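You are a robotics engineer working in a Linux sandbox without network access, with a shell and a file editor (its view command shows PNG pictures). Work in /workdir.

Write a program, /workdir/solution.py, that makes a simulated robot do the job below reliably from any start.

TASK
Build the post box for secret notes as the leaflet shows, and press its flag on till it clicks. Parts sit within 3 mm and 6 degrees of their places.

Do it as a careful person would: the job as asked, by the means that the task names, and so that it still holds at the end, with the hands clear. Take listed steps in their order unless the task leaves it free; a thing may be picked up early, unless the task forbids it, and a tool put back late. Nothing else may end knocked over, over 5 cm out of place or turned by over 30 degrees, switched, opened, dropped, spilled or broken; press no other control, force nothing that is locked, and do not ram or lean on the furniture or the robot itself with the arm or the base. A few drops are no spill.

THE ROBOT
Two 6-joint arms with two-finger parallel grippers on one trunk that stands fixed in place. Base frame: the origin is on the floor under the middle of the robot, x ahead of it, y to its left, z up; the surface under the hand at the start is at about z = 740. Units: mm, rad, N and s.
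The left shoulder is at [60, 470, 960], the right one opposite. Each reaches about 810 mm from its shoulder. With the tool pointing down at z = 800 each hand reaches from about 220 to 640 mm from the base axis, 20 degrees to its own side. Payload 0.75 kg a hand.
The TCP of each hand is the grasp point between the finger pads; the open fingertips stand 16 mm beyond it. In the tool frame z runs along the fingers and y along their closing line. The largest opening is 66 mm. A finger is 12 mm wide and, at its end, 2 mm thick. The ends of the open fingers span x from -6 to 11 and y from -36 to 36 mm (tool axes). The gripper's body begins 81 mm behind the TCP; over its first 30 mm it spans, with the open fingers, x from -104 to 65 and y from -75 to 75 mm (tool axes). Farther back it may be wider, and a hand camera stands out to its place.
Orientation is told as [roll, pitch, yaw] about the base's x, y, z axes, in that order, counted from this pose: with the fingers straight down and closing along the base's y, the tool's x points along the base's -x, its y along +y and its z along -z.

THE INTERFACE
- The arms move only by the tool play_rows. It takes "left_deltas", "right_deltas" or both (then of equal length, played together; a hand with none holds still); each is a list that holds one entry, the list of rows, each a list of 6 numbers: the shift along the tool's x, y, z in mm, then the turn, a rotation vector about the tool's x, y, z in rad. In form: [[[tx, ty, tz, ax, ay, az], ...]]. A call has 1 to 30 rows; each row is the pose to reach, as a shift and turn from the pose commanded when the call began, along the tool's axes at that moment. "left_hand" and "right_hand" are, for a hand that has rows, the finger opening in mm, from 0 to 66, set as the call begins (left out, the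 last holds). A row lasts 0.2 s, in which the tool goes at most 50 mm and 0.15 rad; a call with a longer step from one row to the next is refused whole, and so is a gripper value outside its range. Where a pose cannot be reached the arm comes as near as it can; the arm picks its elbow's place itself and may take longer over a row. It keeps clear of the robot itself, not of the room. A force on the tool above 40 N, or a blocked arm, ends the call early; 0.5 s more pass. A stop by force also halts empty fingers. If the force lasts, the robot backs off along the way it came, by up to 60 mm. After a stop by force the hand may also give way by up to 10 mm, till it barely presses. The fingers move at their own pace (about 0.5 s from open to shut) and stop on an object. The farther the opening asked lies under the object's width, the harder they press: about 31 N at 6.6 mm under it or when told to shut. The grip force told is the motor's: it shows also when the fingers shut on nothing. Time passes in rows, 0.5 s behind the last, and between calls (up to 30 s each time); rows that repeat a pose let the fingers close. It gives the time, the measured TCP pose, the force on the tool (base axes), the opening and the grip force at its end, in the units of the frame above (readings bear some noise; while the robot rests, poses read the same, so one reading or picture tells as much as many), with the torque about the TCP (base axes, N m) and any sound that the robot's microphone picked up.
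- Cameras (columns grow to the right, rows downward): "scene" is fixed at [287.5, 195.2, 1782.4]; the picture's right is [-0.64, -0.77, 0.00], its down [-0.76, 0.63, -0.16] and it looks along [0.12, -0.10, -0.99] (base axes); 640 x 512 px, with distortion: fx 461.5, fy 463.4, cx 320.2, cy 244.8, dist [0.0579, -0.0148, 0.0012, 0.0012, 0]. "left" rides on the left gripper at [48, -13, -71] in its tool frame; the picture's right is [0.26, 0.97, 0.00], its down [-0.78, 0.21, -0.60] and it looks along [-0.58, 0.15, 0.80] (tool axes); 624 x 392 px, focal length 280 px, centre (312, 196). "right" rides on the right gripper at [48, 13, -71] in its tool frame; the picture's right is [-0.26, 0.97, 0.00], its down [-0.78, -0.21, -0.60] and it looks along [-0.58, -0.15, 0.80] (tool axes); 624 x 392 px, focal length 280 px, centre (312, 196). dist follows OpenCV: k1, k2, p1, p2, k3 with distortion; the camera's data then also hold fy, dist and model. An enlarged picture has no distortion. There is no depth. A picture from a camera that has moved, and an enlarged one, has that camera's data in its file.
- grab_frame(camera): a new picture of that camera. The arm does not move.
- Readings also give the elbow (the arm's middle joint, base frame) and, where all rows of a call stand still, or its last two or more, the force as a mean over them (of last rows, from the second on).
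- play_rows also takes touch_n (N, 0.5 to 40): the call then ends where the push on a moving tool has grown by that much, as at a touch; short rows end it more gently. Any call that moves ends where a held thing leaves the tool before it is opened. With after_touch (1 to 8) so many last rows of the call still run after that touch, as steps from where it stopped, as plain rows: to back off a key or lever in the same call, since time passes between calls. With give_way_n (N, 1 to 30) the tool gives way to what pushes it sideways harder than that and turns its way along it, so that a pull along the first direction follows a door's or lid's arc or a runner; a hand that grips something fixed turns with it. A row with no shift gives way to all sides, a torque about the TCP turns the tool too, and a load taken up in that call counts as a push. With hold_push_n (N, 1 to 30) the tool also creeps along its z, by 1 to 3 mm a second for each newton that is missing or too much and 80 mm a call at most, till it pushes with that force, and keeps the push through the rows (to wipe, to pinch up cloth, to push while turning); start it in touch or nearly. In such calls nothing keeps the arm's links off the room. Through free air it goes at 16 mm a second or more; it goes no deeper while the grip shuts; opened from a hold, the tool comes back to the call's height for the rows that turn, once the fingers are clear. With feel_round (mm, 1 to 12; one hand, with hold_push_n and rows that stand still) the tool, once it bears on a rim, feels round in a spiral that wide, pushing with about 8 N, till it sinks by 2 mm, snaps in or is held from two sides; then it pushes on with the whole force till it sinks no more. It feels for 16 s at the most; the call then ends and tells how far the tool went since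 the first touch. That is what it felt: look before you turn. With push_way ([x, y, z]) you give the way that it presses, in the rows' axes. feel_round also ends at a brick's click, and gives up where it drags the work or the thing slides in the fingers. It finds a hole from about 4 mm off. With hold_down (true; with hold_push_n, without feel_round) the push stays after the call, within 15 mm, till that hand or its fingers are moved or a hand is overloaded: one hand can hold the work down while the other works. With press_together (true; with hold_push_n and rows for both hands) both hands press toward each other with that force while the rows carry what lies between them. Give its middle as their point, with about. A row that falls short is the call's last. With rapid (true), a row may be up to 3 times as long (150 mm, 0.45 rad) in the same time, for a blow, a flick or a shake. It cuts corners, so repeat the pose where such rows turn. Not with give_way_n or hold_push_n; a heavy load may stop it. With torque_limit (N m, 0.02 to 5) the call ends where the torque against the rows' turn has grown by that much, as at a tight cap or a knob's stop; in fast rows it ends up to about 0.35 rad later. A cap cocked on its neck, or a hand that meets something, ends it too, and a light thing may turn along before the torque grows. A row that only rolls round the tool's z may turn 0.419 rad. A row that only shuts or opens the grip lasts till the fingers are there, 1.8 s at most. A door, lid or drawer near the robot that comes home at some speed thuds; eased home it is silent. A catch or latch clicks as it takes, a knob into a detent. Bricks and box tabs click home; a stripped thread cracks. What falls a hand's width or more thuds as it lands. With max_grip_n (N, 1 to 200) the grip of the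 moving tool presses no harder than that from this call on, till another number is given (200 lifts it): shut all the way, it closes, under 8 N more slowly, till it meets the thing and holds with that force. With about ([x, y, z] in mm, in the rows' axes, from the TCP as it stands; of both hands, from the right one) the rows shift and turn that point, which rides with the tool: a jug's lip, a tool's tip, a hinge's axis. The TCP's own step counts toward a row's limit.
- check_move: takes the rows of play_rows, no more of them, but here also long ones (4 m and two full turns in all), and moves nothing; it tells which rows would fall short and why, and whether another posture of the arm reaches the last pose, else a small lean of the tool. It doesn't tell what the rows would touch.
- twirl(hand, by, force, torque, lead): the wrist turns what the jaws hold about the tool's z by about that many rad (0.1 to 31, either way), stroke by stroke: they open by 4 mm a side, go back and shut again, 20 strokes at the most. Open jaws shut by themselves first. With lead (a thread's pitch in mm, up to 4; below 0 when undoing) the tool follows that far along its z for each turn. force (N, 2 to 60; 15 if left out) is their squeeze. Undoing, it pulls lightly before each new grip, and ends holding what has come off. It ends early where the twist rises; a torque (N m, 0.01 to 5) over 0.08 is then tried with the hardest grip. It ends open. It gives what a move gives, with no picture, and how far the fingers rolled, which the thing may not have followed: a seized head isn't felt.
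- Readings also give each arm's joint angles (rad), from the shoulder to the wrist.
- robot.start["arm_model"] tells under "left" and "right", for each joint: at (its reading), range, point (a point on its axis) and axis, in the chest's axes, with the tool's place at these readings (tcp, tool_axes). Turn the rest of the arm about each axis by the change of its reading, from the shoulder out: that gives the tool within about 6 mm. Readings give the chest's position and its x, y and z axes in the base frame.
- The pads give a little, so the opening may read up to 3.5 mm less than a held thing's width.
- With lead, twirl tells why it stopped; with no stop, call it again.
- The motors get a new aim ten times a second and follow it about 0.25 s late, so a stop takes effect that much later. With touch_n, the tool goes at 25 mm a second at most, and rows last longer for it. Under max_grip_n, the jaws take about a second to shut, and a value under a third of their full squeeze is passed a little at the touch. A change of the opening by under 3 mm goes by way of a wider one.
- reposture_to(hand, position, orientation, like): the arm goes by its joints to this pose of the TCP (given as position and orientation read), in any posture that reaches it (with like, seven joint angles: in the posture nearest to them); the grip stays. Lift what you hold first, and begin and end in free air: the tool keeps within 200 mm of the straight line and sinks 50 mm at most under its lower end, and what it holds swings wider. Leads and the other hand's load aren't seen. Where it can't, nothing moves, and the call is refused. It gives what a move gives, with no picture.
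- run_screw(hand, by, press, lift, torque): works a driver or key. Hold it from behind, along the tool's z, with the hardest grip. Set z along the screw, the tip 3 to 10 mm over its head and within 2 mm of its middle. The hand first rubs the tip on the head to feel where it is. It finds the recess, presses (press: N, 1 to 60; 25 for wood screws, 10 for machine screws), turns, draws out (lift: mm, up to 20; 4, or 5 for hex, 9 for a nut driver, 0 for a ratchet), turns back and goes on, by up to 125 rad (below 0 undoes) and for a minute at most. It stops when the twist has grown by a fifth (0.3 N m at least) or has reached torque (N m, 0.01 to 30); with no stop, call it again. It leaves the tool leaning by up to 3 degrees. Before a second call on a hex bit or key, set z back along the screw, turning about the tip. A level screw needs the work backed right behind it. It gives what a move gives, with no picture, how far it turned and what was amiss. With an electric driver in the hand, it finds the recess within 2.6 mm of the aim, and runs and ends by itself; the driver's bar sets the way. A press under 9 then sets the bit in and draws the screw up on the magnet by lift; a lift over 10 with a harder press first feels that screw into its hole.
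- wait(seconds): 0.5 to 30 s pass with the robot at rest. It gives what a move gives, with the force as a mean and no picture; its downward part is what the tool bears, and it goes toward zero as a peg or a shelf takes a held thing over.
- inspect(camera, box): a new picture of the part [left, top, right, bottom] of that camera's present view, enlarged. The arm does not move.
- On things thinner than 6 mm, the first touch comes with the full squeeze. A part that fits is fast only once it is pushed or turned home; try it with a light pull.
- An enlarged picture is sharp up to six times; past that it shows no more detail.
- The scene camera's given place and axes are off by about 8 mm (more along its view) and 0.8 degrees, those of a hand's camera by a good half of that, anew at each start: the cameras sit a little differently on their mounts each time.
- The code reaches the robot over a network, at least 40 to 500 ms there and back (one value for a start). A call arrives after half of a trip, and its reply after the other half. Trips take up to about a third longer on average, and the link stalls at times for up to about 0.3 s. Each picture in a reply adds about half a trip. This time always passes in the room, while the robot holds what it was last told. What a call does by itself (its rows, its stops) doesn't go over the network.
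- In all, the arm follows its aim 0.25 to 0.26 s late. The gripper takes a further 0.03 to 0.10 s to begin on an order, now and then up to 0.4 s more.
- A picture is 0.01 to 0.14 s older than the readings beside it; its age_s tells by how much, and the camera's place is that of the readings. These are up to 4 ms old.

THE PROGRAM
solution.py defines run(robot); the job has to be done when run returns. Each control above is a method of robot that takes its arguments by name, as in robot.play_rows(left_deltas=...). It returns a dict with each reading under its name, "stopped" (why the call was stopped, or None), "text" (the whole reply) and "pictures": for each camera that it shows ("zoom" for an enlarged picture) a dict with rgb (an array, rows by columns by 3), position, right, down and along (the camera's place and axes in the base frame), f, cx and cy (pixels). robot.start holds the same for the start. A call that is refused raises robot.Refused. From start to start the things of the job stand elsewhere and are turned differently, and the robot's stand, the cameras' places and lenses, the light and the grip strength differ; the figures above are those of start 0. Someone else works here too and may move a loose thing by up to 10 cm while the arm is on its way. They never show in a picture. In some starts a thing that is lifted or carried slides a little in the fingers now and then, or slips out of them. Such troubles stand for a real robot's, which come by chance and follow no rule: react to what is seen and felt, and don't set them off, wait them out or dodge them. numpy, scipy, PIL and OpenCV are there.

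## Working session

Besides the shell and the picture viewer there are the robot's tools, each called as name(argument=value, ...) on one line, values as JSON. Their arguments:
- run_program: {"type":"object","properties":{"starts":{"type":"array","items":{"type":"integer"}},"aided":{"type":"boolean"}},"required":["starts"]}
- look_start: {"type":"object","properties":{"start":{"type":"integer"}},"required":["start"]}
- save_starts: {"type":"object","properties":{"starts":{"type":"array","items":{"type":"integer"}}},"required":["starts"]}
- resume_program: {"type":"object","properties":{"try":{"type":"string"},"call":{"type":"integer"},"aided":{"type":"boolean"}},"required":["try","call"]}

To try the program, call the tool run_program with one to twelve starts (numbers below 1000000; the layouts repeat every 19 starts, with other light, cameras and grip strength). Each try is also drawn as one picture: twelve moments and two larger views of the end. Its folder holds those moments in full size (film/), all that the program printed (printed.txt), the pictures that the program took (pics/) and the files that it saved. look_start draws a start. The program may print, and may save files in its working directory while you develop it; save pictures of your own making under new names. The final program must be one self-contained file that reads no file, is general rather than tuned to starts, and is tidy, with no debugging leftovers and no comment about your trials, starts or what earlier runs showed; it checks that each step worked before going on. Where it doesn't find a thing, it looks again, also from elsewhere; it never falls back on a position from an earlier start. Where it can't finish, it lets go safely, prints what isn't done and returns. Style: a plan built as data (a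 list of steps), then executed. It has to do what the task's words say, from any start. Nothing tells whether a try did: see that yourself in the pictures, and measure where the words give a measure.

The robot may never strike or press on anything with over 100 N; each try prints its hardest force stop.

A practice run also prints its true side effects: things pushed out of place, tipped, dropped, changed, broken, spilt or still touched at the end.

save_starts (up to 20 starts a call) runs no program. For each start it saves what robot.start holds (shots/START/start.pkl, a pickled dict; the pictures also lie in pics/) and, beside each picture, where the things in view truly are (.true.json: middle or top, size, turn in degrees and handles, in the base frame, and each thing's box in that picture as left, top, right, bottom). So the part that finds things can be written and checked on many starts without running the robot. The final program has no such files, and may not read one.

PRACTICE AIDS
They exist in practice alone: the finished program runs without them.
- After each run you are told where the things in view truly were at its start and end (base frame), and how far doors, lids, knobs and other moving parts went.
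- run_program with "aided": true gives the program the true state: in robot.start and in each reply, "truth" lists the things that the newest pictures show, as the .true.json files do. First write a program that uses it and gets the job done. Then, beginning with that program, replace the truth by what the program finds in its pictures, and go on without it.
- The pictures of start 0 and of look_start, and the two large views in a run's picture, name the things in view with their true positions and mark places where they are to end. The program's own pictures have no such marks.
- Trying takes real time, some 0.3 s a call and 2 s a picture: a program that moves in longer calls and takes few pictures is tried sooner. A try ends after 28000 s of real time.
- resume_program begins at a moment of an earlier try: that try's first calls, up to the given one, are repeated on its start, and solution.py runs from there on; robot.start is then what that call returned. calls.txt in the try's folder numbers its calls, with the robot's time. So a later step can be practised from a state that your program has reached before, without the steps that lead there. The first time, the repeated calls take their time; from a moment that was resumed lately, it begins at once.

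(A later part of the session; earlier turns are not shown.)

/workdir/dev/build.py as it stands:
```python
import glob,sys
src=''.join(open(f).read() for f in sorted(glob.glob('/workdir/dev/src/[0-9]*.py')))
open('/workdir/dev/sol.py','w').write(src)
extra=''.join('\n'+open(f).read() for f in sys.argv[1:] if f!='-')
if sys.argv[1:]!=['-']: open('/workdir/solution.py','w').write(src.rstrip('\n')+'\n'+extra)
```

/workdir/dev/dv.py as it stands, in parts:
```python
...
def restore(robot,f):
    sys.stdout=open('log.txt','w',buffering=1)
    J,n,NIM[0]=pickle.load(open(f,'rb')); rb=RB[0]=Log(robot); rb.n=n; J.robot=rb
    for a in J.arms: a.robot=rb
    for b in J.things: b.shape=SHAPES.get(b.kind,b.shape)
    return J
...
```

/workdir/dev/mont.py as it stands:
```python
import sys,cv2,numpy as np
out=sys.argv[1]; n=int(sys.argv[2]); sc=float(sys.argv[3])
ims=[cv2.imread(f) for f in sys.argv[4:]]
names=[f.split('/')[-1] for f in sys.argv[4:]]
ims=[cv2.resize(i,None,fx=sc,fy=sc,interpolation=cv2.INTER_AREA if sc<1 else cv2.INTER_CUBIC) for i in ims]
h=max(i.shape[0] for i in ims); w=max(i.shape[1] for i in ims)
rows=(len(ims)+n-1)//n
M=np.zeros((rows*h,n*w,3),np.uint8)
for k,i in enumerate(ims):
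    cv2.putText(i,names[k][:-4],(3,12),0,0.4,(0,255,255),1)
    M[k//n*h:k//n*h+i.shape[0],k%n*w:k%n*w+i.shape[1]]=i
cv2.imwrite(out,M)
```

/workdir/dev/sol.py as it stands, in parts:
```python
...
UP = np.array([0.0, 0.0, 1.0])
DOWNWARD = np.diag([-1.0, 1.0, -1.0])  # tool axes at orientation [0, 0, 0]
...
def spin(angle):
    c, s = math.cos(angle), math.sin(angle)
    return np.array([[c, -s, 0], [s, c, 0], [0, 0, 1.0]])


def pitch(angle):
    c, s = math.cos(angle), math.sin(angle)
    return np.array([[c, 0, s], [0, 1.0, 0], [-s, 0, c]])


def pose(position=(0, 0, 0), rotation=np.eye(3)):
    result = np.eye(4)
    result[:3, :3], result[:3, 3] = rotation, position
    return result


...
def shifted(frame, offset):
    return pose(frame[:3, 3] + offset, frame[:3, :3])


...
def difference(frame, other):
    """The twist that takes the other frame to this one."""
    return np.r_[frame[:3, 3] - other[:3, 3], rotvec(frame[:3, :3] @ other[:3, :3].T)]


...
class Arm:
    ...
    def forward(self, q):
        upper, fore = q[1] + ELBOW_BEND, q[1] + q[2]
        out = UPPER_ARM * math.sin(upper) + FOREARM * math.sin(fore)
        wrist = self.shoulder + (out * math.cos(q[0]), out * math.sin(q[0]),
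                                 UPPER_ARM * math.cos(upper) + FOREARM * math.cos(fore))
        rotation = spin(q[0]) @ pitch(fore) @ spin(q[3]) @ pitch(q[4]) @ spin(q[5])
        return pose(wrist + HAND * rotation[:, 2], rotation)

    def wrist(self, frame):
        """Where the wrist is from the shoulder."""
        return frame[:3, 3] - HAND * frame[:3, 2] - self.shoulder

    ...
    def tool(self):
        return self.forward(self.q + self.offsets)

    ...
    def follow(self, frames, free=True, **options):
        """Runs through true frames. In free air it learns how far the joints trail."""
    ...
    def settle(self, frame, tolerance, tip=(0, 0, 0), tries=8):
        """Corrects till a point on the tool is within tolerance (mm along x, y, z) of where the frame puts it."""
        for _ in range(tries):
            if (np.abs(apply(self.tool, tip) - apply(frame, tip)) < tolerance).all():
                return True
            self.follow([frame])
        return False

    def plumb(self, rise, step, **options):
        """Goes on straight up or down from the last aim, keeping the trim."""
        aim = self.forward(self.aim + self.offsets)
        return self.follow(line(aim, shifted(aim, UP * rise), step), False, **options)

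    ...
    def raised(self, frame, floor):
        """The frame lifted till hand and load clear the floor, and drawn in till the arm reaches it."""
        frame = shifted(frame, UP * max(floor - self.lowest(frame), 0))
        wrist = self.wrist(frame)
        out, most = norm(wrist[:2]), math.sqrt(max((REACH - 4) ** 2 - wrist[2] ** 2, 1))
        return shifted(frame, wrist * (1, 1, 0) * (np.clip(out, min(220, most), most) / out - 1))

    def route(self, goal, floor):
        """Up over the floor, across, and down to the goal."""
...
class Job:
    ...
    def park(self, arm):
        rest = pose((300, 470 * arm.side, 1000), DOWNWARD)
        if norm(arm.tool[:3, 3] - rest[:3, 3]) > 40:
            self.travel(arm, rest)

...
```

```bash
cd /workdir; grep -v sink runs/026_start9/log.txt | cut -c1-170
```

```text
misfit [0.58 0.56 0.96 0.97 1.37 0.82 0.78 1.22 0.98 0.96 2.45 1.43 0.88 1.05]
base [356.32  -8.07 740.  ] 179.57282631211817 [348.0, -10.0, 750.0]
CHECKPOINT cal call 38
  38    91 choices [np.float64(0.06), np.float64(0.02), np.float64(0.28), np.float64(0.96)]
  38    91 build left post [302. 152. 740.] [-42.  42.   6.] [ 0.  0. 62.] 19.480565034447995
  40    98 v001 spot 0.85
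  45   105 l closed [ 0.19 -0.44 -1.78  0.03  0.02 -0.02] F [ 0.4 -2.4  5.7] w 19.3 trim [0. 0. 0.]
   call 50 play_rows right hand out of reach, approached as far as the arm can: row 1 (row 1: the arm would meet the robot's body; short by 18.0 mm and 0.0 rad) []
  52   124 v002 gauge part [0.0, 0.74] box [0.0, 0.85] (0, 10) base [357.08  -8.51 741.01] 179.55
  58   132 v003 gauge part [0.0, 0.75] box [0.0, 0.8] (0, 0.0) base [357.83  -7.81 740.77] 179.37
  60   138 l peck [ 0.23  0.41 -2.85  0.08  0.02  0.12] F [-0.8  1.   1.6] w 19.3 trim [ 0. -5. 11.]
   call 61 play_rows STOPPED stopped in row 11 (left hand): the force on the tool changed by as much as was asked; the commanded pose now lies on the row's line, as far a
  62   143 l home [-5.13  0.19 -3.42 -0.26  1.14 -0.04] F [ 1.2 -0.9  1.7] w 19.3 trim [0. 0. 0.]
  63   146 l home [ -6.62   0.3  -10.14  -0.2    1.59   0.23] F [-2.2  2.6  8.1] w 19.3 trim [0. 0. 0.]
  69   152 v004 gauge part [0.0, 0.56] box [0.0, 0.7] (0, 30) base [357.48  -1.   740.68] 178.89
  71   158 l peck [-0.91 -1.36 -4.5  -0.69 -7.08  0.07] F [ 2.9 -4.5  0.1] w 19.3 trim [5. 3. 5.]
  72   161 l home [-0.49 -1.72 -8.32 -0.78 -7.03 -0.03] F [-3.8  5.7  5.8] w 19.3 trim [5. 3. 5.]
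  73   163 l home [-4.67 -2.41 -9.38 -0.54 -5.92  0.22] F [-1.   3.  10.3] w 19.3 trim [5. 3. 5.]
  79   169 v005 gauge part [0.0, 0.69] box [0.0, 0.74] (0, 14) base [358.61  -1.65 740.53] 178.51
  81   173 l peck [ 0.09  0.04 -7.   -0.44 -7.41 -0.03] F [ 5.1 -5.8 -2. ] w 19.3 trim [-6. -0. 16.]
  82   175 l home [ 0.35 -0.37 -8.46 -0.6  -7.35 -0.06] F [-1.5  2.9  5.3] w 19.3 trim [-6. -0. 16.]
  83   177 l home [-4.12 -0.84 -9.23 -0.4  -6.27  0.16] F [-3.5  6.5 11. ] w 19.3 trim [-6. -0. 16.]
  89   184 v006 gauge part [0.0, 0.82] box [0.0, 0.64] (0, 14) base [360.79   0.12 740.6 ] 178.27
  91   188 l peck [  0.46   1.17  -2.98  -0.75 -10.65  -0.37] F [ 0.2  0.9 -1.2] w 19.4 trim [ -6. -11.  24.]
  92   191 l home [ -1.38  -0.73  -7.44  -1.15 -10.1   -0.17] F [0.2 2.3 6.4] w 19.4 trim [ -6. -11.  24.]
  93   193 l home [-7.56 -1.26 -9.66 -1.15 -8.69  0.03] F [-1.3  2.1 11. ] w 19.3 trim [ -6. -11.  24.]
 101   208 v007 gauge part [0.0, 0.79] box [0.0, 0.74] (0.15, 14) base [357.09   5.46 739.84] 178.21
 103   215 l peck [-1.43 -1.06 -1.68  0.3  -5.66 -0.02] F [0.  1.  4.2] w 19.2 trim [-15.   4.   6.]
 109   226 v008 gauge part [0.0, 0.84] box [0.0, 0.78] (0, 0.0) base [357.79   5.19 739.14] 178.2
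 111   232 l peck [ 0.59 -0.5  -2.84  0.51 -5.74  0.46] F [-0.3  0.6  1.6] w 19.2 trim [-9.  5. -8.]
   call 112 play_rows STOPPED stopped in row 11 (left hand): the force on the tool changed by as much as was asked; the commanded pose now lies on the row's line, as far 
 113   236 l home [-1.87 -1.14 -8.49  0.42 -5.16  0.17] F [ 0.3 -0.6 -0.7] w 19.2 trim [0. 0. 0.]
 114   239 l home [-3.35 -2.65 -8.42  0.06 -4.6   0.08] F [-3.4  5.1  8.5] w 19.2 trim [0. 0. 0.]
 120   245 v009 gauge part [0.0, 0.75] box [0.0, 0.71] (0, 14) base [369.58   4.61 739.3 ] 178.42
 122   253 l peck [ 0.5   1.28 -2.43 -2.25 -7.09 -0.3 ] F [-1.1  1.6  1.2] w 19.2 trim [ 30. -26.   1.]
 123   256 l home [-2.44 -0.23 -7.65 -2.68 -6.15 -0.2 ] F [-2.6  3.4 10.2] w 19.4 trim [ 30. -26.   1.]
 124   258 l home [-7.29 -0.91 -9.73 -2.6  -5.29  0.38] F [-4.6  5.4 16.2] w 19.5 trim [ 30. -26.   1.]
 132   271 v010 gauge part [0.0, 0.78] box [0.0, 0.81] (0.15, 14) base [372.54   5.51 740.16] 178.67
 134   279 l peck [-0.17  1.06 -4.03 -1.02 -2.92 -0.36] F [-0.5  0.6  1.1] w 19.2 trim [ -3. -13.  20.]
 135   281 l home [ -0.77   0.66 -13.74  -1.04  -2.7   -0.29] F [-2.2  4.4  5.5] w 19.2 trim [ -3. -13.  20.]
CHECKPOINT 0 call 137
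 137   285 choices [np.float64(0.07), np.float64(0.02), np.float64(0.26)]
 137   285 build left post [267. 200. 740.] [42. 42.  6.] [ 0.  0. 62.] 9.740282517223976
 140   296 v011 spot 0.87
 145   304 l closed [ 0.17 -0.06  0.11  0.11  0.04 -0.03] F [0.  0.6 0. ] w 19.3 trim [0. 0. 0.]
   call 149 play_rows right hand out of reach, approached as far as the arm can: row 2 (row 2: the arm would meet the robot's body; short by 8.0 mm and 0.0 rad) []
 151   317 v012 gauge part [0.0, 0.7] box [0.0, 0.87] (0, 10) base [371.38   4.5  740.84] 178.81
 159   329 v013 gauge part [0.0, 0.67] box [0.0, 0.84] (0, 0.0) base [372.21   4.13 740.66] 178.63
 161   336 l peck [-1.13  0.46 -5.67  0.66 -0.12 -0.21] F [ 1.1 -0.4  0.4] w 19.3 trim [-1. -1. 11.]
 162   339 l home [-0.29 -1.65 -7.34  0.21 -0.27 -0.17] F [-1.9  3.2 11. ] w 19.3 trim [-1. -1. 11.]
 163   341 l home [  0.26  -6.91 -10.95  -0.83  -0.45  -0.01] F [-2.6  6.1 17.1] w 19.9 trim [-1. -1. 11.]
 169   347 v014 gauge part [0.0, 0.52] box [0.0, 0.79] (0, 30) base [380.51   5.08 740.32] 178.03
 171   353 l peck [ 0.96 -1.2  -5.84  1.66 -2.34 -0.09] F [ 1.3 -3.7 -3.1] w 19.1 trim [ 35. -21.  10.]
 172   355 l home [  0.23  -0.3  -11.56   1.76  -2.36  -0.28] F [-1.8  2.5  7.1] w 19.1 trim [ 35. -21.  10.]
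 173   357 l home [  1.31  -1.08 -11.84   1.53  -2.53  -0.2 ] F [-4.3  7.3 12.9] w 19.1 trim [ 35. -21.  10.]
 182   369 v015 gauge part [0.0, 0.48] box [0.0, 0.45] (0, 30) base [386.13  -0.24 739.2 ] 177.48
 184   378 l peck [-1.06 -2.13 -1.13 -7.17 -1.92  0.15] F [-1.4  0.3  2.9] w 19.1 trim [ 35. -12. -16.]
 191   387 v016 gauge part [0.0, 0.52] box [0.0, 0.5] (0, 30) base [394.15   3.76 739.98] 177.91
 193   395 l peck [-6.88 -5.57 -0.84  4.53 -1.93 -0.  ] F [-2.5  0.2  3.2] w 19.1 trim [ 35. -20. -28.]
 201   406 v017 gauge part [0.0, 0.78] box [0.0, 0.88] (0.15, 14) base [387.17   5.74 741.  ] 178.58
 203   414 l peck [ 3.63 -0.92  2.33  5.49  1.22  0.11] F [ 0.6 -0.8  8.6] w 19.1 trim [-35.   0.   5.]
 211   424 v018 gauge part [0.0, 0.71] box [0.0, 0.88] (0, 0.0) base [386.51   6.17 741.03] 178.64
 213   431 l peck [-0.67 -0.02 -3.01  1.9   0.21 -0.13] F [-0.4  2.4  1.6] w 19.1 trim [ -5. -12.   5.]
 214   433 l home [ 0.26 -4.57 -8.96  1.03  0.08  0.12] F [-2.1  3.9  9.3] w 19.1 trim [ -5. -12.   5.]
 215   436 l home [  0.66 -10.14 -10.09   0.06  -0.62  -0.06] F [-4.2  3.5 14.9] w 19.2 trim [ -5. -12.   5.]
 221   442 v019 gauge part [0.0, 0.64] box [0.0, 0.79] (0, 14) base [391.91   6.26 741.48] 177.72
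 223   446 l peck [ 0.01  0.35 -6.6   3.86 -1.5  -0.2 ] F [-0.4 -0.7  0.4] w 19.2 trim [13. -8. 14.]
 224   449 l home [ -0.12  -0.09 -11.58   3.55  -1.32  -0.26] F [-0.6  1.7 11.1] w 19.2 trim [13. -8. 14.]
 225   450 l home [  0.58  -2.42 -12.27   2.96  -1.43  -0.08] F [-2.9  5.1 14.2] w 19.2 trim [13. -8. 14.]
 231   457 v020 gauge part [0.0, 0.66] box [0.0, 0.78] (0, 14) base [398.29   3.76 740.8 ] 176.52
 233   464 l peck [-2.49  2.93 -8.56  3.4  -2.26 -0.12] F [-1.1  2.6 -0.4] w 19.1 trim [ 21. -26.  35.]
 234   466 l home [ -1.75   1.02 -10.94   2.84  -2.49  -0.16] F [-2.3  5.   7.3] w 19.1 trim [ 21. -26.  35.]
 235   468 l home [ -0.92  -1.26 -11.68   2.25  -2.51  -0.1 ] F [-3.2  4.4 10.7] w 19.6 trim [ 21. -26.  35.]
 244   480 v021 gauge part [0.0, 0.51] box [0.0, 0.47] (0, 30) base [398.92   0.31 740.9 ] 176.02
 246   486 l peck [ 0.82  1.12 -4.05 -4.8  -0.68  0.03] F [-0.7  1.1  0.2] w 19.2 trim [23. -3. -0.]
 247   489 l home [  1.74  -0.27 -13.3   -4.95  -0.89   0.12] F [-0.3  2.2  4.6] w 19.2 trim [23. -3. -0.]
CHECKPOINT 1 call 249
 249   492 choices [np.float64(0.35), np.float64(0.02)]
 249   492 build left post [343. 204. 740.] [-42. -42.   6.] [ 0.  0. 62.] 19.480565034447995
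 252   505 v022 spot 0.82
 256   512 l closed [-0.75  0.84 -0.75  0.08  0.18  0.1 ] F [-1.   0.5  4. ] w 19.6 trim [0. 0. 0.]
 261   522 v023 gauge part [0.0, 0.87] box [0.0, 0.88] (0, 10) base [400.92   5.96 741.27] 175.33
 268   532 v024 gauge part [0.0, 0.86] box [0.0, 0.8] (0, 14) base [400.86   6.44 740.48] 175.28
 270   541 l peck [-0.63  0.07 -4.24 -0.38  0.41 -0.12] F [-1.2  0.1  1.7] w 19.6 trim [14. -3.  4.]
 271   543 l home [ -1.36   0.78 -12.78  -0.32   0.59  -0.15] F [-2.4  3.   7.9] w 19.6 trim [14. -3.  4.]
CHECKPOINT 2 call 273
 273   547 choices [np.float64(0.02)]
 273   547 build left post [489. 133. 740.] [ 42. -42.   6.] [ 0.  0. 62.] 9.740282517223976
 276   556 v025 spot 0.82
 282   564 l closed [ 0.    0.38 -0.09  0.07  0.1   0.37] F [ 0.2  0.1 -0.2] w 19.3 trim [0. 0. 0.]
   call 286 play_rows right hand out of reach, approached as far as the arm can: row 8 (row 8: the arm would meet the robot's body; short by 17.0 mm and 0.0 rad) []
 288   578 v026 gauge part [0.0, 0.74] box [0.0, 0.86] (0, 10) base [402.21   4.69 742.37] 175.11
 294   588 v027 gauge part [0.0, 0.77] box [0.0, 0.71] (0, 0.0) base [400.78   6.04 743.47] 175.18
 296   594 l peck [ 0.31 -0.04 -3.75 -0.67  0.27  0.13] F [ 0.6 -0.3  1.3] w 19.3 trim [-12.   5.   9.]
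 297   596 l home [  0.12   0.19 -17.87  -0.74   0.18   0.24] F [ 0.9 -0.2  1.6] w 19.3 trim [-12.   5.   9.]
CHECKPOINT 3 call 299
 299   600 choices [np.float64(0.29)]
 299   600 build right yellow wall [ 404. -155.  746.] [42. -0. 20.] [ 0.  0. 64.] 19.480565034447995
 303   614 v028 spot 0.17
Traceback (most recent call last):
  File "solution.py", line 1338, in run
    J.build_in(kind); ckpt(J,str(i))
    ~~~~~~~~~~^^^^^^
  File "solution.py", line 1236, in build_in
    self.pick(arm, part, grasp)
    ~~~~~~~~~^^^^^^^^^^^^^^^^^^
  File "solution.py", line 1094, in pick
    raise Trouble(f"the {part.kind} is not where it was")
solmod.Trouble: the yellow wall is not where it was
```

```bash
cd /workdir; sed -n 193,208p runs/026_start6/calls.txt | cut -c1-250; python dev/mont.py dev/a.png 2 1 runs/026_start6/v017.jpg runs/026_start9/v028.jpg; python dev/mont.py dev/b.png 1 1 dev/a.png runs/026_start6/v007.jpg runs/026_start6/v018.jpg
```

```text
193 414.3 s play_rows
194 418.3 s play_rows
195 424.9 s play_rows
196 427.8 s play_rows
197 427.9 s inspect
198 429.4 s play_rows
199 430.2 s play_rows
200 431.0 s play_rows
201 433.7 s play_rows
202 434.5 s play_rows
203 435.4 s play_rows
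204 436.2 s play_rows
205 437.0 s play_rows
206 438.7 s play_rows
207 440.3 s play_rows
208 447.2 s play_rows
```

View /workdir/dev/b.png

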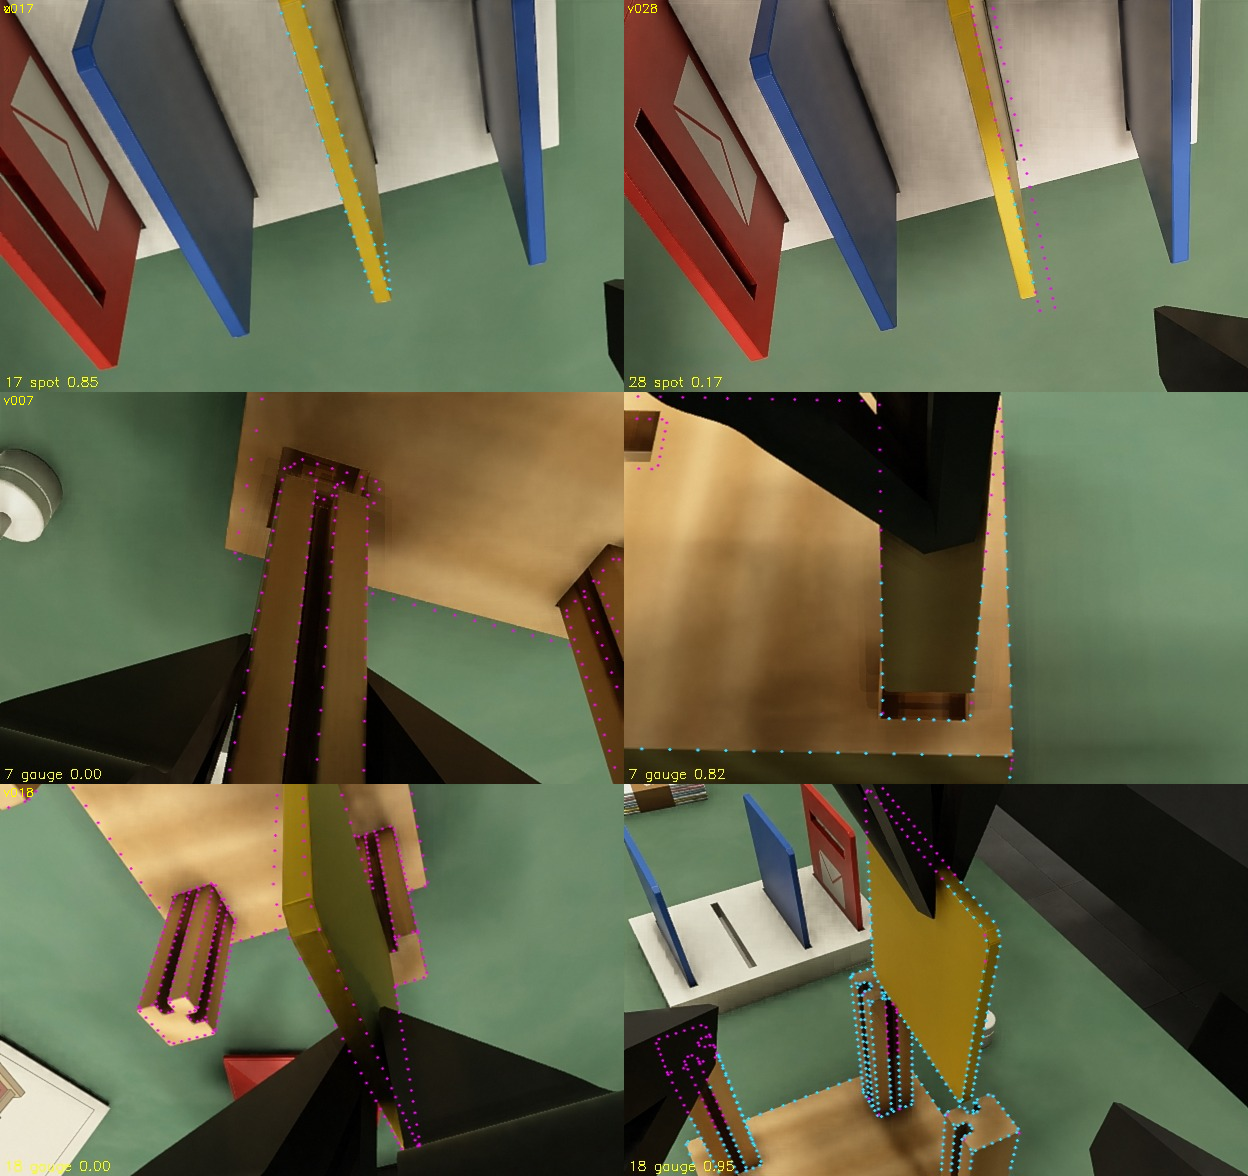

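```bash
cd /workdir; cat > dev/ex6.py <<'EOF'
def run(robot):
    J=restore(robot,'/workdir/runs/026_start6/ck_cal.pkl'); rng=np.random.default_rng(0); D=[]
    for a in J.arms:
      for k in range(7):
        tilt=rng.choice([.17,.34]); tip=np.array([62*np.sin(tilt),0,62*np.cos(tilt)]); P=np.array([rng.uniform(380,440),rng.uniform(-30,30),875.]); r=P-a.shoulder; rad=np.arctan2(r[1],r[0]); R=spin(rad)
        g=pose(P,spin(rad+rng.uniform(-.6,.6))@pitch(-tilt)@DOWNWARD)@pose(-tip); g=a.raised(g,800); g=shifted(g,-R[:,0]*15); at=lambda h:shifted(g,UP*h)
        a.follow(a.route(at(30),900)); a.settle(at(22),2,tip,2)
        def pr(tag,h):
            e=difference(a.tool@pose(tip),at(h)@pose(tip)); print('  ',tag,e[:3]@R,'yaw %.2f'%np.degrees(e[5]),'lag',((a.q-a.aim)*1000).round(0),'trim',(a.trim[3:]*1000).round(0),a.ways.round(1))
        print(a.name,'D %.0f'%norm(a.wrist(g)),'sag',(a.sag*1000).round(0),'play',(a.play_of*1000).round(0)); pr('start',22)
        a.plumb(-8,1); pr('plumb',14)
        for h in (11,8,5,2.5,0):
            t=a.trim.copy(); tip4=pose(tip); q=a.q+a.offsets
            sl=np.array([difference(a.forward(q+s)@tip4,a.tool@tip4) for s in np.eye(6)[3:]*1e-4]); e=difference(at(h)@tip4,a.tool@tip4)
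            a.trim[3:]+=np.linalg.solve(sl.T[[0,1,5]]*1e4,e[[0,1,5]])*(.7,.5,.7); a.plumb(min(e[2],-1.5),.35); pr('sink',h)
      J.park(a)
EOF
python dev/build.py dev/dbg.py dev/dv.py dev/ex6.py
```

```text
(no output)
```

resume_program(try="runs/026_start6", call=40)

```text
start 6: the program ran to its end; ended at 362 s after 124 calls; force stops 0; side effects: none; picture: runs/027_start6/film.png
truly, at the start (base frame, mm): post box base middle [423.0, 9.0, 750.0], turned 179.0 degrees; grooved post middle [280.0, 26.0, 785.0], turned -100.0 degrees; grooved post middle [384.0, 227.0, 785.0], turned -19.0 degrees; grooved post middle [504.0, 114.0, 785.0], turned -60.0 degrees; grooved post middle [349.0, 117.0, 785.0], turned 174.0 degrees; slotted wall middle [328.0, -205.0, 783.0], turned -90.0 degrees; plywood wall middle [404.0, -205.0, 783.0], turned -90.0 degrees; plywood wall middle [366.0, -205.0, 783.0], turned -90.0 degrees; plywood wall middle [442.0, -205.0, 783.0], turned -90.0 degrees; post box roof middle [488.0, 228.0, 765.0], turned 158.0 degrees; flag middle [297.0, -68.0, 769.0], turned 143.0 degrees; stick-on wax seal middle [412.0, 405.0, 787.0], turned -90.0 degrees
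truly, at the end (base frame, mm): post box base middle [423.0, 9.0, 750.0], turned 179.0 degrees; grooved post middle [280.0, 26.0, 785.0], turned -100.0 degrees; grooved post middle [384.0, 227.0, 785.0], turned -19.0 degrees; grooved post middle [504.0, 114.0, 785.0], turned -60.0 degrees; grooved post middle [349.0, 117.0, 785.0], turned 174.0 degrees; slotted wall middle [328.0, -205.0, 783.0], turned -90.0 degrees; plywood wall middle [404.0, -205.0, 783.0], turned -90.0 degrees; plywood wall middle [366.0, -205.0, 783.0], turned -90.0 degrees; plywood wall middle [442.0, -205.0, 783.0], turned -90.0 degrees; post box roof middle [488.0, 228.0, 765.0], turned 158.0 degrees; flag middle [297.0, -68.0, 769.0], turned 143.0 degrees; stick-on wax seal middle [412.0, 405.0, 787.0], turned -90.0 degrees; creased sheet right corner middle [342.0, 513.0, 751.0], turned to -16.0 degrees (shut -180.0, open 0.0); note bundle middle [395.0, -445.0, 748.0], turned -6.0 degrees; pink mailer left inner wall middle [363.0, -554.0, 741.0], turned to 0.0 degrees (shut 90.0, open 0.0); seal holder middle [443.0, 405.0, 762.0], turned -90.0 degrees
truly, parts that move: creased sheet right corner turns from -180 (shut) to 0 (open) degrees: -16 at the start, -16 to -16 on the way, -16 at the end; creased sheet front flap turns from 180 (shut) to 0 (open) degrees: 17.9 at the start, 17.9 to 17.9 on the way, 17.9 at the end; pink mailer left inner wall turns from 90 (shut) to 0 (open) degrees: 0 at the start, 0 to 0 on the way, 0 at the end; pink mailer left wall top turns from 90 (shut) to 0 (open) degrees: 0 at the start, 0 to 0 on the way, 0 at the end; pink mailer left front ear turns from 90 (shut) to 0 (open) degrees: -0 at the start, -0 to -0 on the way, -0 at the end; pink mailer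 left outer wall turns from 90 (shut) to 0 (open) degrees: -0 at the start, -0 to -0 on the way, -0 at the end
```

```bash
cd /workdir; cat runs/027*/log.txt | sed 's/  */ /g;s/\. / /g;s/\.\]/]/g' | cut -c1-110
```

```text
left D 556 sag [ 1 14 18 1 -2 3] play [ 2 10 13 5 2 5]
 start [-2.07 0.26 -6.37] yaw -0.08 lag [0 8 5 1 1 1] trim [0 0 0] [-0 -1 -0.2 -0.4 -1 -0.3]
 plumb [-1.29 -0.77 -5.69] yaw 0.13 lag [-0 4 12 -3 -9 -0] trim [0 0 0] [-0 -0.5 1 -0.8 -1 1 ]
 sink [-2.54 -0.71 -2.59] yaw -0.32 lag [ 0 3 6 -2 3 6] trim [ 2 -3 2] [-0 -0.4 1 -0.9 -1 1 ]
 sink [-0.65 0.15 0.82] yaw -0.23 lag [ 0 3 2 -0 0 4] trim [ 3 -8 -0] [-0 -0.2 1 -1 -1 1 ]
 sink [1.92 0.49 2.09] yaw 0.25 lag [ 1 2 -2 -1 -6 -2] trim [ 2 -9 -3] [-0 0.1 1 -1 -1 1 ]
 sink [-1.12 0.52 -3.91] yaw 0.11 lag [ 1 4 6 0 -3 -0] trim [ 2 -5 -1] [-0 0.6 1 -1 -1 1 ]
 sink [ 0.1 0.02 -2.09] yaw 0.14 lag [ 0 5 2 -1 -4 -1] trim [-1 -7 2] [-0 0.8 1 -1 -1 1 ]
left D 524 sag [-0 20 17 -0 0 1] play [ 3 12 14 5 3 4]
 start [-1.06 -1.27 -1.15] yaw -0.02 lag [ 0 5 -6 -6 10 2] trim [0 0 0] [ 1 -1 1 -0.2 -1 0.7]
 plumb [-1.15 1.25 -0.56] yaw 0.04 lag [ 1 -2 4 3 -0 -0] trim [0 0 0] [ 1 0.2 1 0 -1 0.3]
 sink [ 0.61 -0.38 2.13] yaw 0.14 lag [ 1 -3 0 -4 -2 -1] trim [-4 -2 1] [ 1 0.6 1 0.1 -1 0.2]
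 sink [-0.32 0.25 -3.35] yaw 0.10 lag [ 1 3 1 -2 -0 0] trim [-3 -1 3] [ 1 1 1 0.2 -1 -0 ]
 sink [-0.59 0.29 -1.64] yaw 0.10 lag [ 2 2 1 -3 0 0] trim [-4 -2 4] [ 1 1 1 0.2 -1 -0.1]
 sink [-0.13 0.35 -0.78] yaw 0.08 lag [ 2 1 3 -3 -4 1] trim [-5 -3 6] [ 1 1 1 0.3 -1 -0.2]
 sink [-0.01 0.3 -0.06] yaw 0.07 lag [ 2 3 0 -3 -1 1] trim [-6 -3 7] [ 1 1 1 0.3 -1 -0.2]
left D 518 sag [ 0 20 13 1 1 1] play [ 3 12 14 4 5 4]
 start [0.7 0.46 1.77] yaw 0.04 lag [ 2 2 -10 -2 8 3] trim [0 0 0] [-0.3 1 1 -0.4 -1 -0.6]
 plumb [-0.26 0.07 -0.95] yaw -0.13 lag [ 2 0 2 -4 -2 5] trim [0 0 0] [-0.3 1 1 0.1 -1 -1 ]
 sink [ 0.3 -0.15 -0.64] yaw -0.08 lag [ 2 3 1 -5 -3 4] trim [ 0 -0 -2] [-0.3 1 1 0.2 -1 -1 ]
 sink [-1.37 -0.19 -0.95] yaw -0.08 lag [ 2 1 6 -5 -3 4] trim [ 0 0 -3] [-0.3 1 1 0.3 -1 -1 ]
 sink [-0.8 0.24 0.84] yaw 0.29 lag [ 1 0 5 -2 -3 -4] trim [ 2 -2 -5] [-0.3 1 1 0.5 -1 -1 ]
 sink [ 0.48 0.04 -0.16] yaw 0.15 lag [ 2 0 7 -3 -11 -2] trim [ 1 -4 -1] [-0.3 1 1 0.7 -1 -1 ]
 sink [-0.59 0.05 -0.75] yaw 0.06 lag [ 1 -1 11 -2 -11 -1] trim [ 0 -3 1] [-0.3 1 1 0.8 -1 -1 ]
left D 509 sag [-2 16 18 -0 -1 1] play [ 5 13 13 3 3 4]
 start [-1.49 -0.98 -1.54] yaw -0.37 lag [-2 -3 9 0 -4 5] trim [0 0 0] [ 0.6 1 -1 1 1 -1 ]
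 plumb [-0.06 2.27 -1.63] yaw 0.22 lag [ 3 0 5 3 -6 -0] trim [0 0 0] [ 0.6 1 1 0.3 -1 0.5]
 sink [-1.12 2.28 -2.32] yaw 0.23 lag [ 3 5 4 4 -2 -2] trim [-7 1 4] [ 0.6 1 1 0.2 -1 0.7]
 sink [-2.14 -0.3 -2.85] yaw -0.13 lag [ 3 10 1 -8 5 6] trim [-15 -1 9] [ 0.6 1 1 0.1 -1 1 ]
 sink [-0.47 -0.1 0.73] yaw -0.16 lag [ 3 9 -2 -7 3 7] trim [-15 -5 9] [ 0.6 1 1 -0 -1 1 ]
 sink [ 1.65 -0.03 3.05] yaw -0.07 lag [ 3 7 -9 -8 3 6] trim [-15 -6 7] [ 0.6 1 1 -0.3 -1 1 ]
 sink [ 1.48 -0.15 0.12] yaw 0.03 lag [ 4 5 -5 -10 0 6] trim [-14 -3 5] [ 0.6 1 1 -0.8 -1 1 ]
left D 503 sag [-0 17 13 0 -0 2] play [ 5 14 11 3 3 5]
 start [ 0.27 0.6 -0.07] yaw 0.12 lag [-0 -1 3 3 -4 -3] trim [0 0 0] [-1 0.3 1 -0.4 -0.6 -0.2]
 plumb [-0.98 -0.88 -4.82] yaw 0.08 lag [ 0 6 6 -4 -5 -1] trim [0 0 0] [-1 1 1 -0.3 -1 -0.4]
 sink [-0.61 -0.95 -2.11] yaw -0.03 lag [-0 5 3 -4 -3 2] trim [ 3 -2 0] [-1 1 1 -0.3 -1 -0.4]
 sink [-0.75 1.08 -0.89] yaw 0.03 lag [-0 7 -0 6 1 -2] trim [ 6 -3 -1] [-1 1 1 -0.3 -1 -0.4]
 sink [-0.32 0.52 0.63] yaw 0.06 lag [-2 6 0 8 -1 -5] trim [ 2 -5 0] [-1 1 1 -0.2 -1 -0.5]
 sink [-0.38 0.09 -0.28] yaw 0.01 lag [-3 8 -3 7 2 -5] trim [ 1 -5 1] [-1 1 1 -0.2 -1 -0.5]
 sink [ 1.03 -0.8 0.2 ] yaw 0.02 lag [-3 6 1 4 -8 -5] trim [ 0 -6 2] [-1 1 1 -0.2 -1 -0.6]
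left D 539 sag [ 1 22 9 1 3 2] play [ 5 13 9 4 1 5]
 start [-0.29 1.71 -2.51] yaw 0.32 lag [ 2 -1 11 2 -11 -2] trim [0 0 0] [-0.5 -1 1 -0.5 -1 0.9]
 plumb [ 0.29 -0.02 2.61] yaw -0.16 lag [-0 -6 2 1 -2 3] trim [0 0 0] [-0.5 -0 1 -1 -1 1 ]
 sink [-0.18 -0.41 -2.3 ] yaw -0.13 lag [-1 -3 5 -1 -4 3] trim [ 0 0 -2] [-0.5 0.7 1 -1 -1 1 ]
 sink [-0.7 -0.4 -2.08] yaw -0.07 lag [-1 -2 7 -0 -5 2] trim [ 2 -0 -4] [-0.5 1 1 -1 -1 1 ]
 sink [-0.94 -0.51 -1.02] yaw -0.08 lag [-1 1 3 -0 -0 1] trim [ 2 -1 -5] [-0.5 1 1 -1 -1 1 ]
 sink [-0.91 -0.64 -0.11] yaw -0.04 lag [-1 0 4 0 -1 -0] trim [ 4 -3 -5] [-0.5 1 1 -1 -1 1 ]
 sink [-0.01 -0.31 0.3 ] yaw 0.08 lag [-1 -0 5 2 -6 -2] trim [ 5 -5 -5] [-0.5 1 1 -1 -1 1 ]
left D 564 sag [-0 20 14 2 1 3] play [ 5 14 8 3 0 6]
 start [ 0.83 -0.87 2.03] yaw -0.04 lag [-2 -1 -4 0 1 -1] trim [0 0 0] [ 0.5 0.4 -1 0.5 1 -0.3]
 plumb [ 0.79 -0.87 1.72] yaw -0.03 lag [-1 0 -6 -2 3 -0] trim [0 0 0] [ 0.5 0.5 1 0.5 -1 -0.5]
 sink [ 0.44 -0.44 -0.57] yaw -0.04 lag [-1 -0 -4 -0 2 0] trim [ 2 2 -0] [ 0.5 0.6 1 0.5 -1 -0.6]
 sink [-1.37 -0.44 -3.4 ] yaw 0.11 lag [-1 0 7 -0 -2 -3] trim [ 4 2 -1] [ 0.5 0.7 1 0.5 -1 -0.6]
 sink [-1.29 -0.2 -1.98] yaw 0.13 lag [-0 3 2 -0 2 -2] trim [ 5 -0 0] [ 0.5 0.8 1 0.5 -1 -0.6]
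 sink [ 0.69 1.2 -1.07] yaw 0.11 lag [ 0 3 3 5 -7 -2] trim [ 5 -3 2] [ 0.5 0.9 1 0.5 -1 -0.7]
 sink [-2.43 0.83 -0.65] yaw 0.14 lag [ 0 5 -1 3 9 -2] trim [ 2 -1 3] [ 0.5 1 1 0.5 -1 -0.7]
right D 578 sag [-2 5 25 3 -9 -4] play [4 9 8 6 2 6]
 start [-1.44 -1.62 -0.83] yaw -0.11 lag [-2 3 -4 -3 9 1] trim [0 0 0] [ 0.5 0.3 -1 1 1 -0.2]
 plumb [ 0.2 -0.4 3.01] yaw -0.14 lag [ -0 7 -24 -1 19 4] trim [0 0 0] [ 0.5 -0.5 1 1 -1 -1 ]
 sink [1.23 1.01 2.95] yaw 0.48 lag [ 1 9 -36 3 28 -5] trim [ 1 0 -2] [ 0.5 -0.8 1 1 -1 -1 ]
 sink [-0.97 0.99 -9.66] yaw 0.29 lag [ 1 10 -6 1 7 -3] trim [-2 3 5] [ 0.5 -0.9 1 1 -1 -1 ]
 sink [-0.19 1.01 -6.67] yaw 0.27 lag [ 1 9 -10 1 8 -3] trim [-5 1 8] [ 0.5 -0.9 1 1 -1 -1 ]
 sink [-0.76 0.25 -5.8 ] yaw -0.17 lag [ 1 9 -9 -2 9 5] trim [-7 0 11] [ 0.5 -0.9 1 1 -1 -1 ]
 sink [-0.77 0.25 -3.4 ] yaw -0.17 lag [ 1 9 -14 -2 14 5] trim [-8 -1 9] [ 0.5 -0.9 1 1 -1 -1 ]
right D 578 sag [-2 16 10 1 4 -4] play [ 4 13 10 5 3 7]
 start [ 0.16 -0.25 -8.69] yaw -0.10 lag [ 0 22 -14 -2 6 2] trim [0 0 0] [-0.3 -1 1 -0.8 -1 -0.5]
 plumb [-0.18 -0.93 -6.71] yaw -0.07 lag [ 0 12 -0 -4 -2 1] trim [0 0 0] [-0.3 -1 1 -0.9 -1 -0.3]
 sink [-1.19 -0.73 -5.6 ] yaw -0.04 lag [ 0 9 6 -4 -4 1] trim [ 3 -0 -1] [-0.3 -1 1 -0.9 -1 -0.3]
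 sink [-1.57 -0.6 -2.31] yaw -0.03 lag [ 1 8 1 -4 3 1] trim [ 4 -3 -1] [-0.3 -1 1 -0.9 -1 -0.2]
 sink [ 0.89 -0.01 -1.09] yaw -0.05 lag [-0 8 4 1 -9 1] trim [ 6 -6 -1] [-0.3 -1 1 -0.9 -1 -0.2]
 sink [0.19 0.17 0.21] yaw -0.03 lag [ -0 3 11 1 -13 1] trim [ 6 -4 -2] [-0.3 -1 1 -0.9 -1 -0.2]
 sink [0.04 0.18 0.83] yaw -0.02 lag [ -0 2 10 1 -11 0] trim [ 6 -4 -2] [-0.3 -1 1 -0.9 -1 -0.1]
right D 529 sag [ 3 23 6 -1 5 2] play [ 5 15 10 6 3 9]
 start [0.65 1.51 0.3 ] yaw 0.23 lag [ 3 1 -2 -1 -0 -1] trim [0 0 0] [-1 -0.2 -1 0.3 1 0 ]
 plumb [-3.69 -1.55 -4.76] yaw 0.11 lag [-4 1 12 3 -0 -7] trim [0 0 0] [-1 0.9 1 0.4 -1 -0.1]
 sink [ 0.27 -0.99 -2.45] yaw 0.06 lag [ -4 2 10 6 -14 -7] trim [ 5 -7 0] [-1 1 1 0.4 -1 -0.1]
 sink [ 0.11 -0.86 -0.75] yaw -0.06 lag [ -4 1 11 7 -14 -5] trim [ 8 -7 1] [-1 1 1 0.4 -1 -0.1]
 sink [ 0.05 -0.94 -0.84] yaw -0.31 lag [ -4 0 16 7 -20 -0] trim [10 -7 -1] [-1 1 1 0.4 -1 -0.1]
 sink [-0.02 -0.6 1.28] yaw -0.34 lag [ -4 -0 12 8 -15 -0] trim [14 -6 -5] [-1 1 1 0.4 -1 -0.2]
 sink [0.67 0.41 0.8 ] yaw 0.20 lag [ -4 1 7 13 -12 -11] trim [ 16 -6 -10] [-1 1 1 0.4 -1 -0.2]
right D 578 sag [ 3 22 13 -2 -2 -1] play [ 5 17 12 5 6 6]
 start [-0.53 -0.46 -3.85] yaw 0.20 lag [-0 7 -1 -2 1 -4] trim [0 0 0] [ 0.1 -1 -0.2 1 -0 -1 ]
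 plumb [-0.25 -0.38 0.56] yaw -0.01 lag [-1 -6 9 0 -6 -1] trim [0 0 0] [ 0.1 -1 1 1 -1 -1 ]
 sink [ 0.47 -0.33 2.55] yaw -0.04 lag [-1 -6 1 -0 -1 0] trim [ 1 -0 -0] [ 0.1 -1 1 1 -1 -1 ]
 sink [-1.04 -0.2 -4.36] yaw -0.18 lag [ -0 -7 17 -0 -11 2] trim [ 2 0 -0] [ 0.1 -1 1 1 -1 -1 ]
 sink [-1.26 0.37 -0.74] yaw 0.11 lag [ -0 -10 15 2 -7 -3] trim [ 3 -1 -3] [ 0.1 -1 1 1 -1 -1 ]
 sink [-0.73 0.41 2.16] yaw 0.22 lag [ -0 -10 8 2 -2 -4] trim [ 2 -4 -2] [ 0.1 -1 1 1 -1 -1 ]
 sink [ 1.01 -0.15 0.45] yaw 0.06 lag [ -1 -11 10 1 -10 -3] trim [ 1 -5 1] [ 0.1 -1 1 1 -1 -1 ]
right D 564 sag [ 1 23 14 -2 2 -1] play [ 5 17 12 3 3 6]
 start [-0.56 0.5 -0.83] yaw -0.18 lag [-3 1 1 8 1 0] trim [0 0 0] [ 0.7 -0.7 1 0.8 -1 0.6]
 plumb [ 1.04 0.82 -0.55] yaw -0.31 lag [ 1 -0 3 1 -7 6] trim [0 0 0] [ 0.7 -0.6 1 0.7 -1 0.9]
 sink [-2.77 0.62 -2.98] yaw -0.32 lag [ 0 -2 14 1 -3 6] trim [-2 2 -4] [ 0.7 -0.5 1 0.7 -1 1 ]
 sink [-1.36 -0.56 0.7 ] yaw -0.14 lag [ 1 -2 9 -5 -3 4] trim [-4 -3 -8] [ 0.7 -0.5 1 0.7 -1 1 ]
 sink [ 2.12 -0.26 2.4 ] yaw -0.01 lag [ 2 -4 5 -5 -12 2] trim [-2 -6 -9] [ 0.7 -0.3 1 0.7 -1 1 ]
 sink [1.94 0.51 0.64] yaw 0.33 lag [ 1 -5 4 -1 -11 -4] trim [ -1 -2 -10] [ 0.7 0 1 0.7 -1 1 ]
 sink [-1.25 1.07 -4.06] yaw 0.36 lag [ 1 -6 19 1 -14 -5] trim [-3 2 -6] [ 0.7 0.3 1 0.6 -1 1 ]
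right D 528 sag [ 3 22 13 -4 3 2] play [ 6 16 11 4 3 8]
 start [0.18 1.2 0.28] yaw 0.16 lag [ 3 1 -4 -2 3 1] trim [0 0 0] [-0.5 -0.6 -1 0.1 0.7 -0.8]
 plumb [ 0.81 -1.19 1.72] yaw 0.22 lag [-3 -3 0 3 -2 -8] trim [0 0 0] [-0.5 0.6 1 0.6 -1 -1 ]
 sink [ 0.62 -1.5 -3.2 ] yaw 0.02 lag [-4 4 -2 3 -1 -5] trim [3 2 3] [-0.5 1 1 0.9 -1 -1 ]
 sink [-0.83 1.35 -2.89] yaw -0.03 lag [-4 6 -0 14 3 -5] trim [7 3 3] [-0.5 1 1 1 -1 -1 ]
 sink [ 0.19 0.63 -0.01] yaw -0.06 lag [-4 5 -3 11 3 -4] trim [3 1 3] [-0.5 1 1 1 -1 -1 ]
 sink [-0.59 -0.04 -1.67] yaw -0.09 lag [-4 3 4 9 -3 -5] trim [2 2 2] [-0.5 1 1 1 -1 -1 ]
 sink [-0.56 -0.36 -0.14] yaw -0.13 lag [-4 4 2 9 -0 -4] trim [2 0 1] [-0.5 1 1 1 -1 -1 ]
right D 536 sag [ 2 24 10 0 2 0] play [ 6 16 10 6 3 9]
 start [ 0.35 0.47 -1.32] yaw -0.06 lag [-2 3 -1 6 -1 -2] trim [0 0 0] [ 0.5 -0.9 1 -1 -1 1 ]
 plumb [-0.25 -0.66 1.2 ] yaw -0.19 lag [ 0 -5 6 -4 -4 5] trim [0 0 0] [ 0.5 0.1 1 -1 -1 1 ]
 sink [ 0.38 -1.26 -0.21] yaw -0.22 lag [-0 -2 2 -5 -2 5] trim [ 2 -1 -3] [ 0.5 0.7 1 -1 -1 1 ]
 sink [ 0.11 -0.59 -2.38] yaw -0.11 lag [-0 2 1 -3 -2 3] trim [ 6 -0 -6] [ 0.5 1 1 -1 -1 1 ]
 sink [ 0.42 -0.2 -0.68] yaw -0.03 lag [ 1 3 -0 -3 -2 2] trim [ 8 -0 -8] [ 0.5 1 1 -1 -1 1 ]
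 sink [-1.06 0.06 -1.36] yaw -0.01 lag [ 0 2 5 -0 -2 1] trim [ 9 1 -9] [ 0.5 1 1 -1 -1 1 ]
 sink [-1.31 0.22 -0.04] yaw 0.00 lag [ 0 3 2 0 2 -0] trim [ 8 -1 -8] [ 0.5 1 1 -1 -1 1 ]
```

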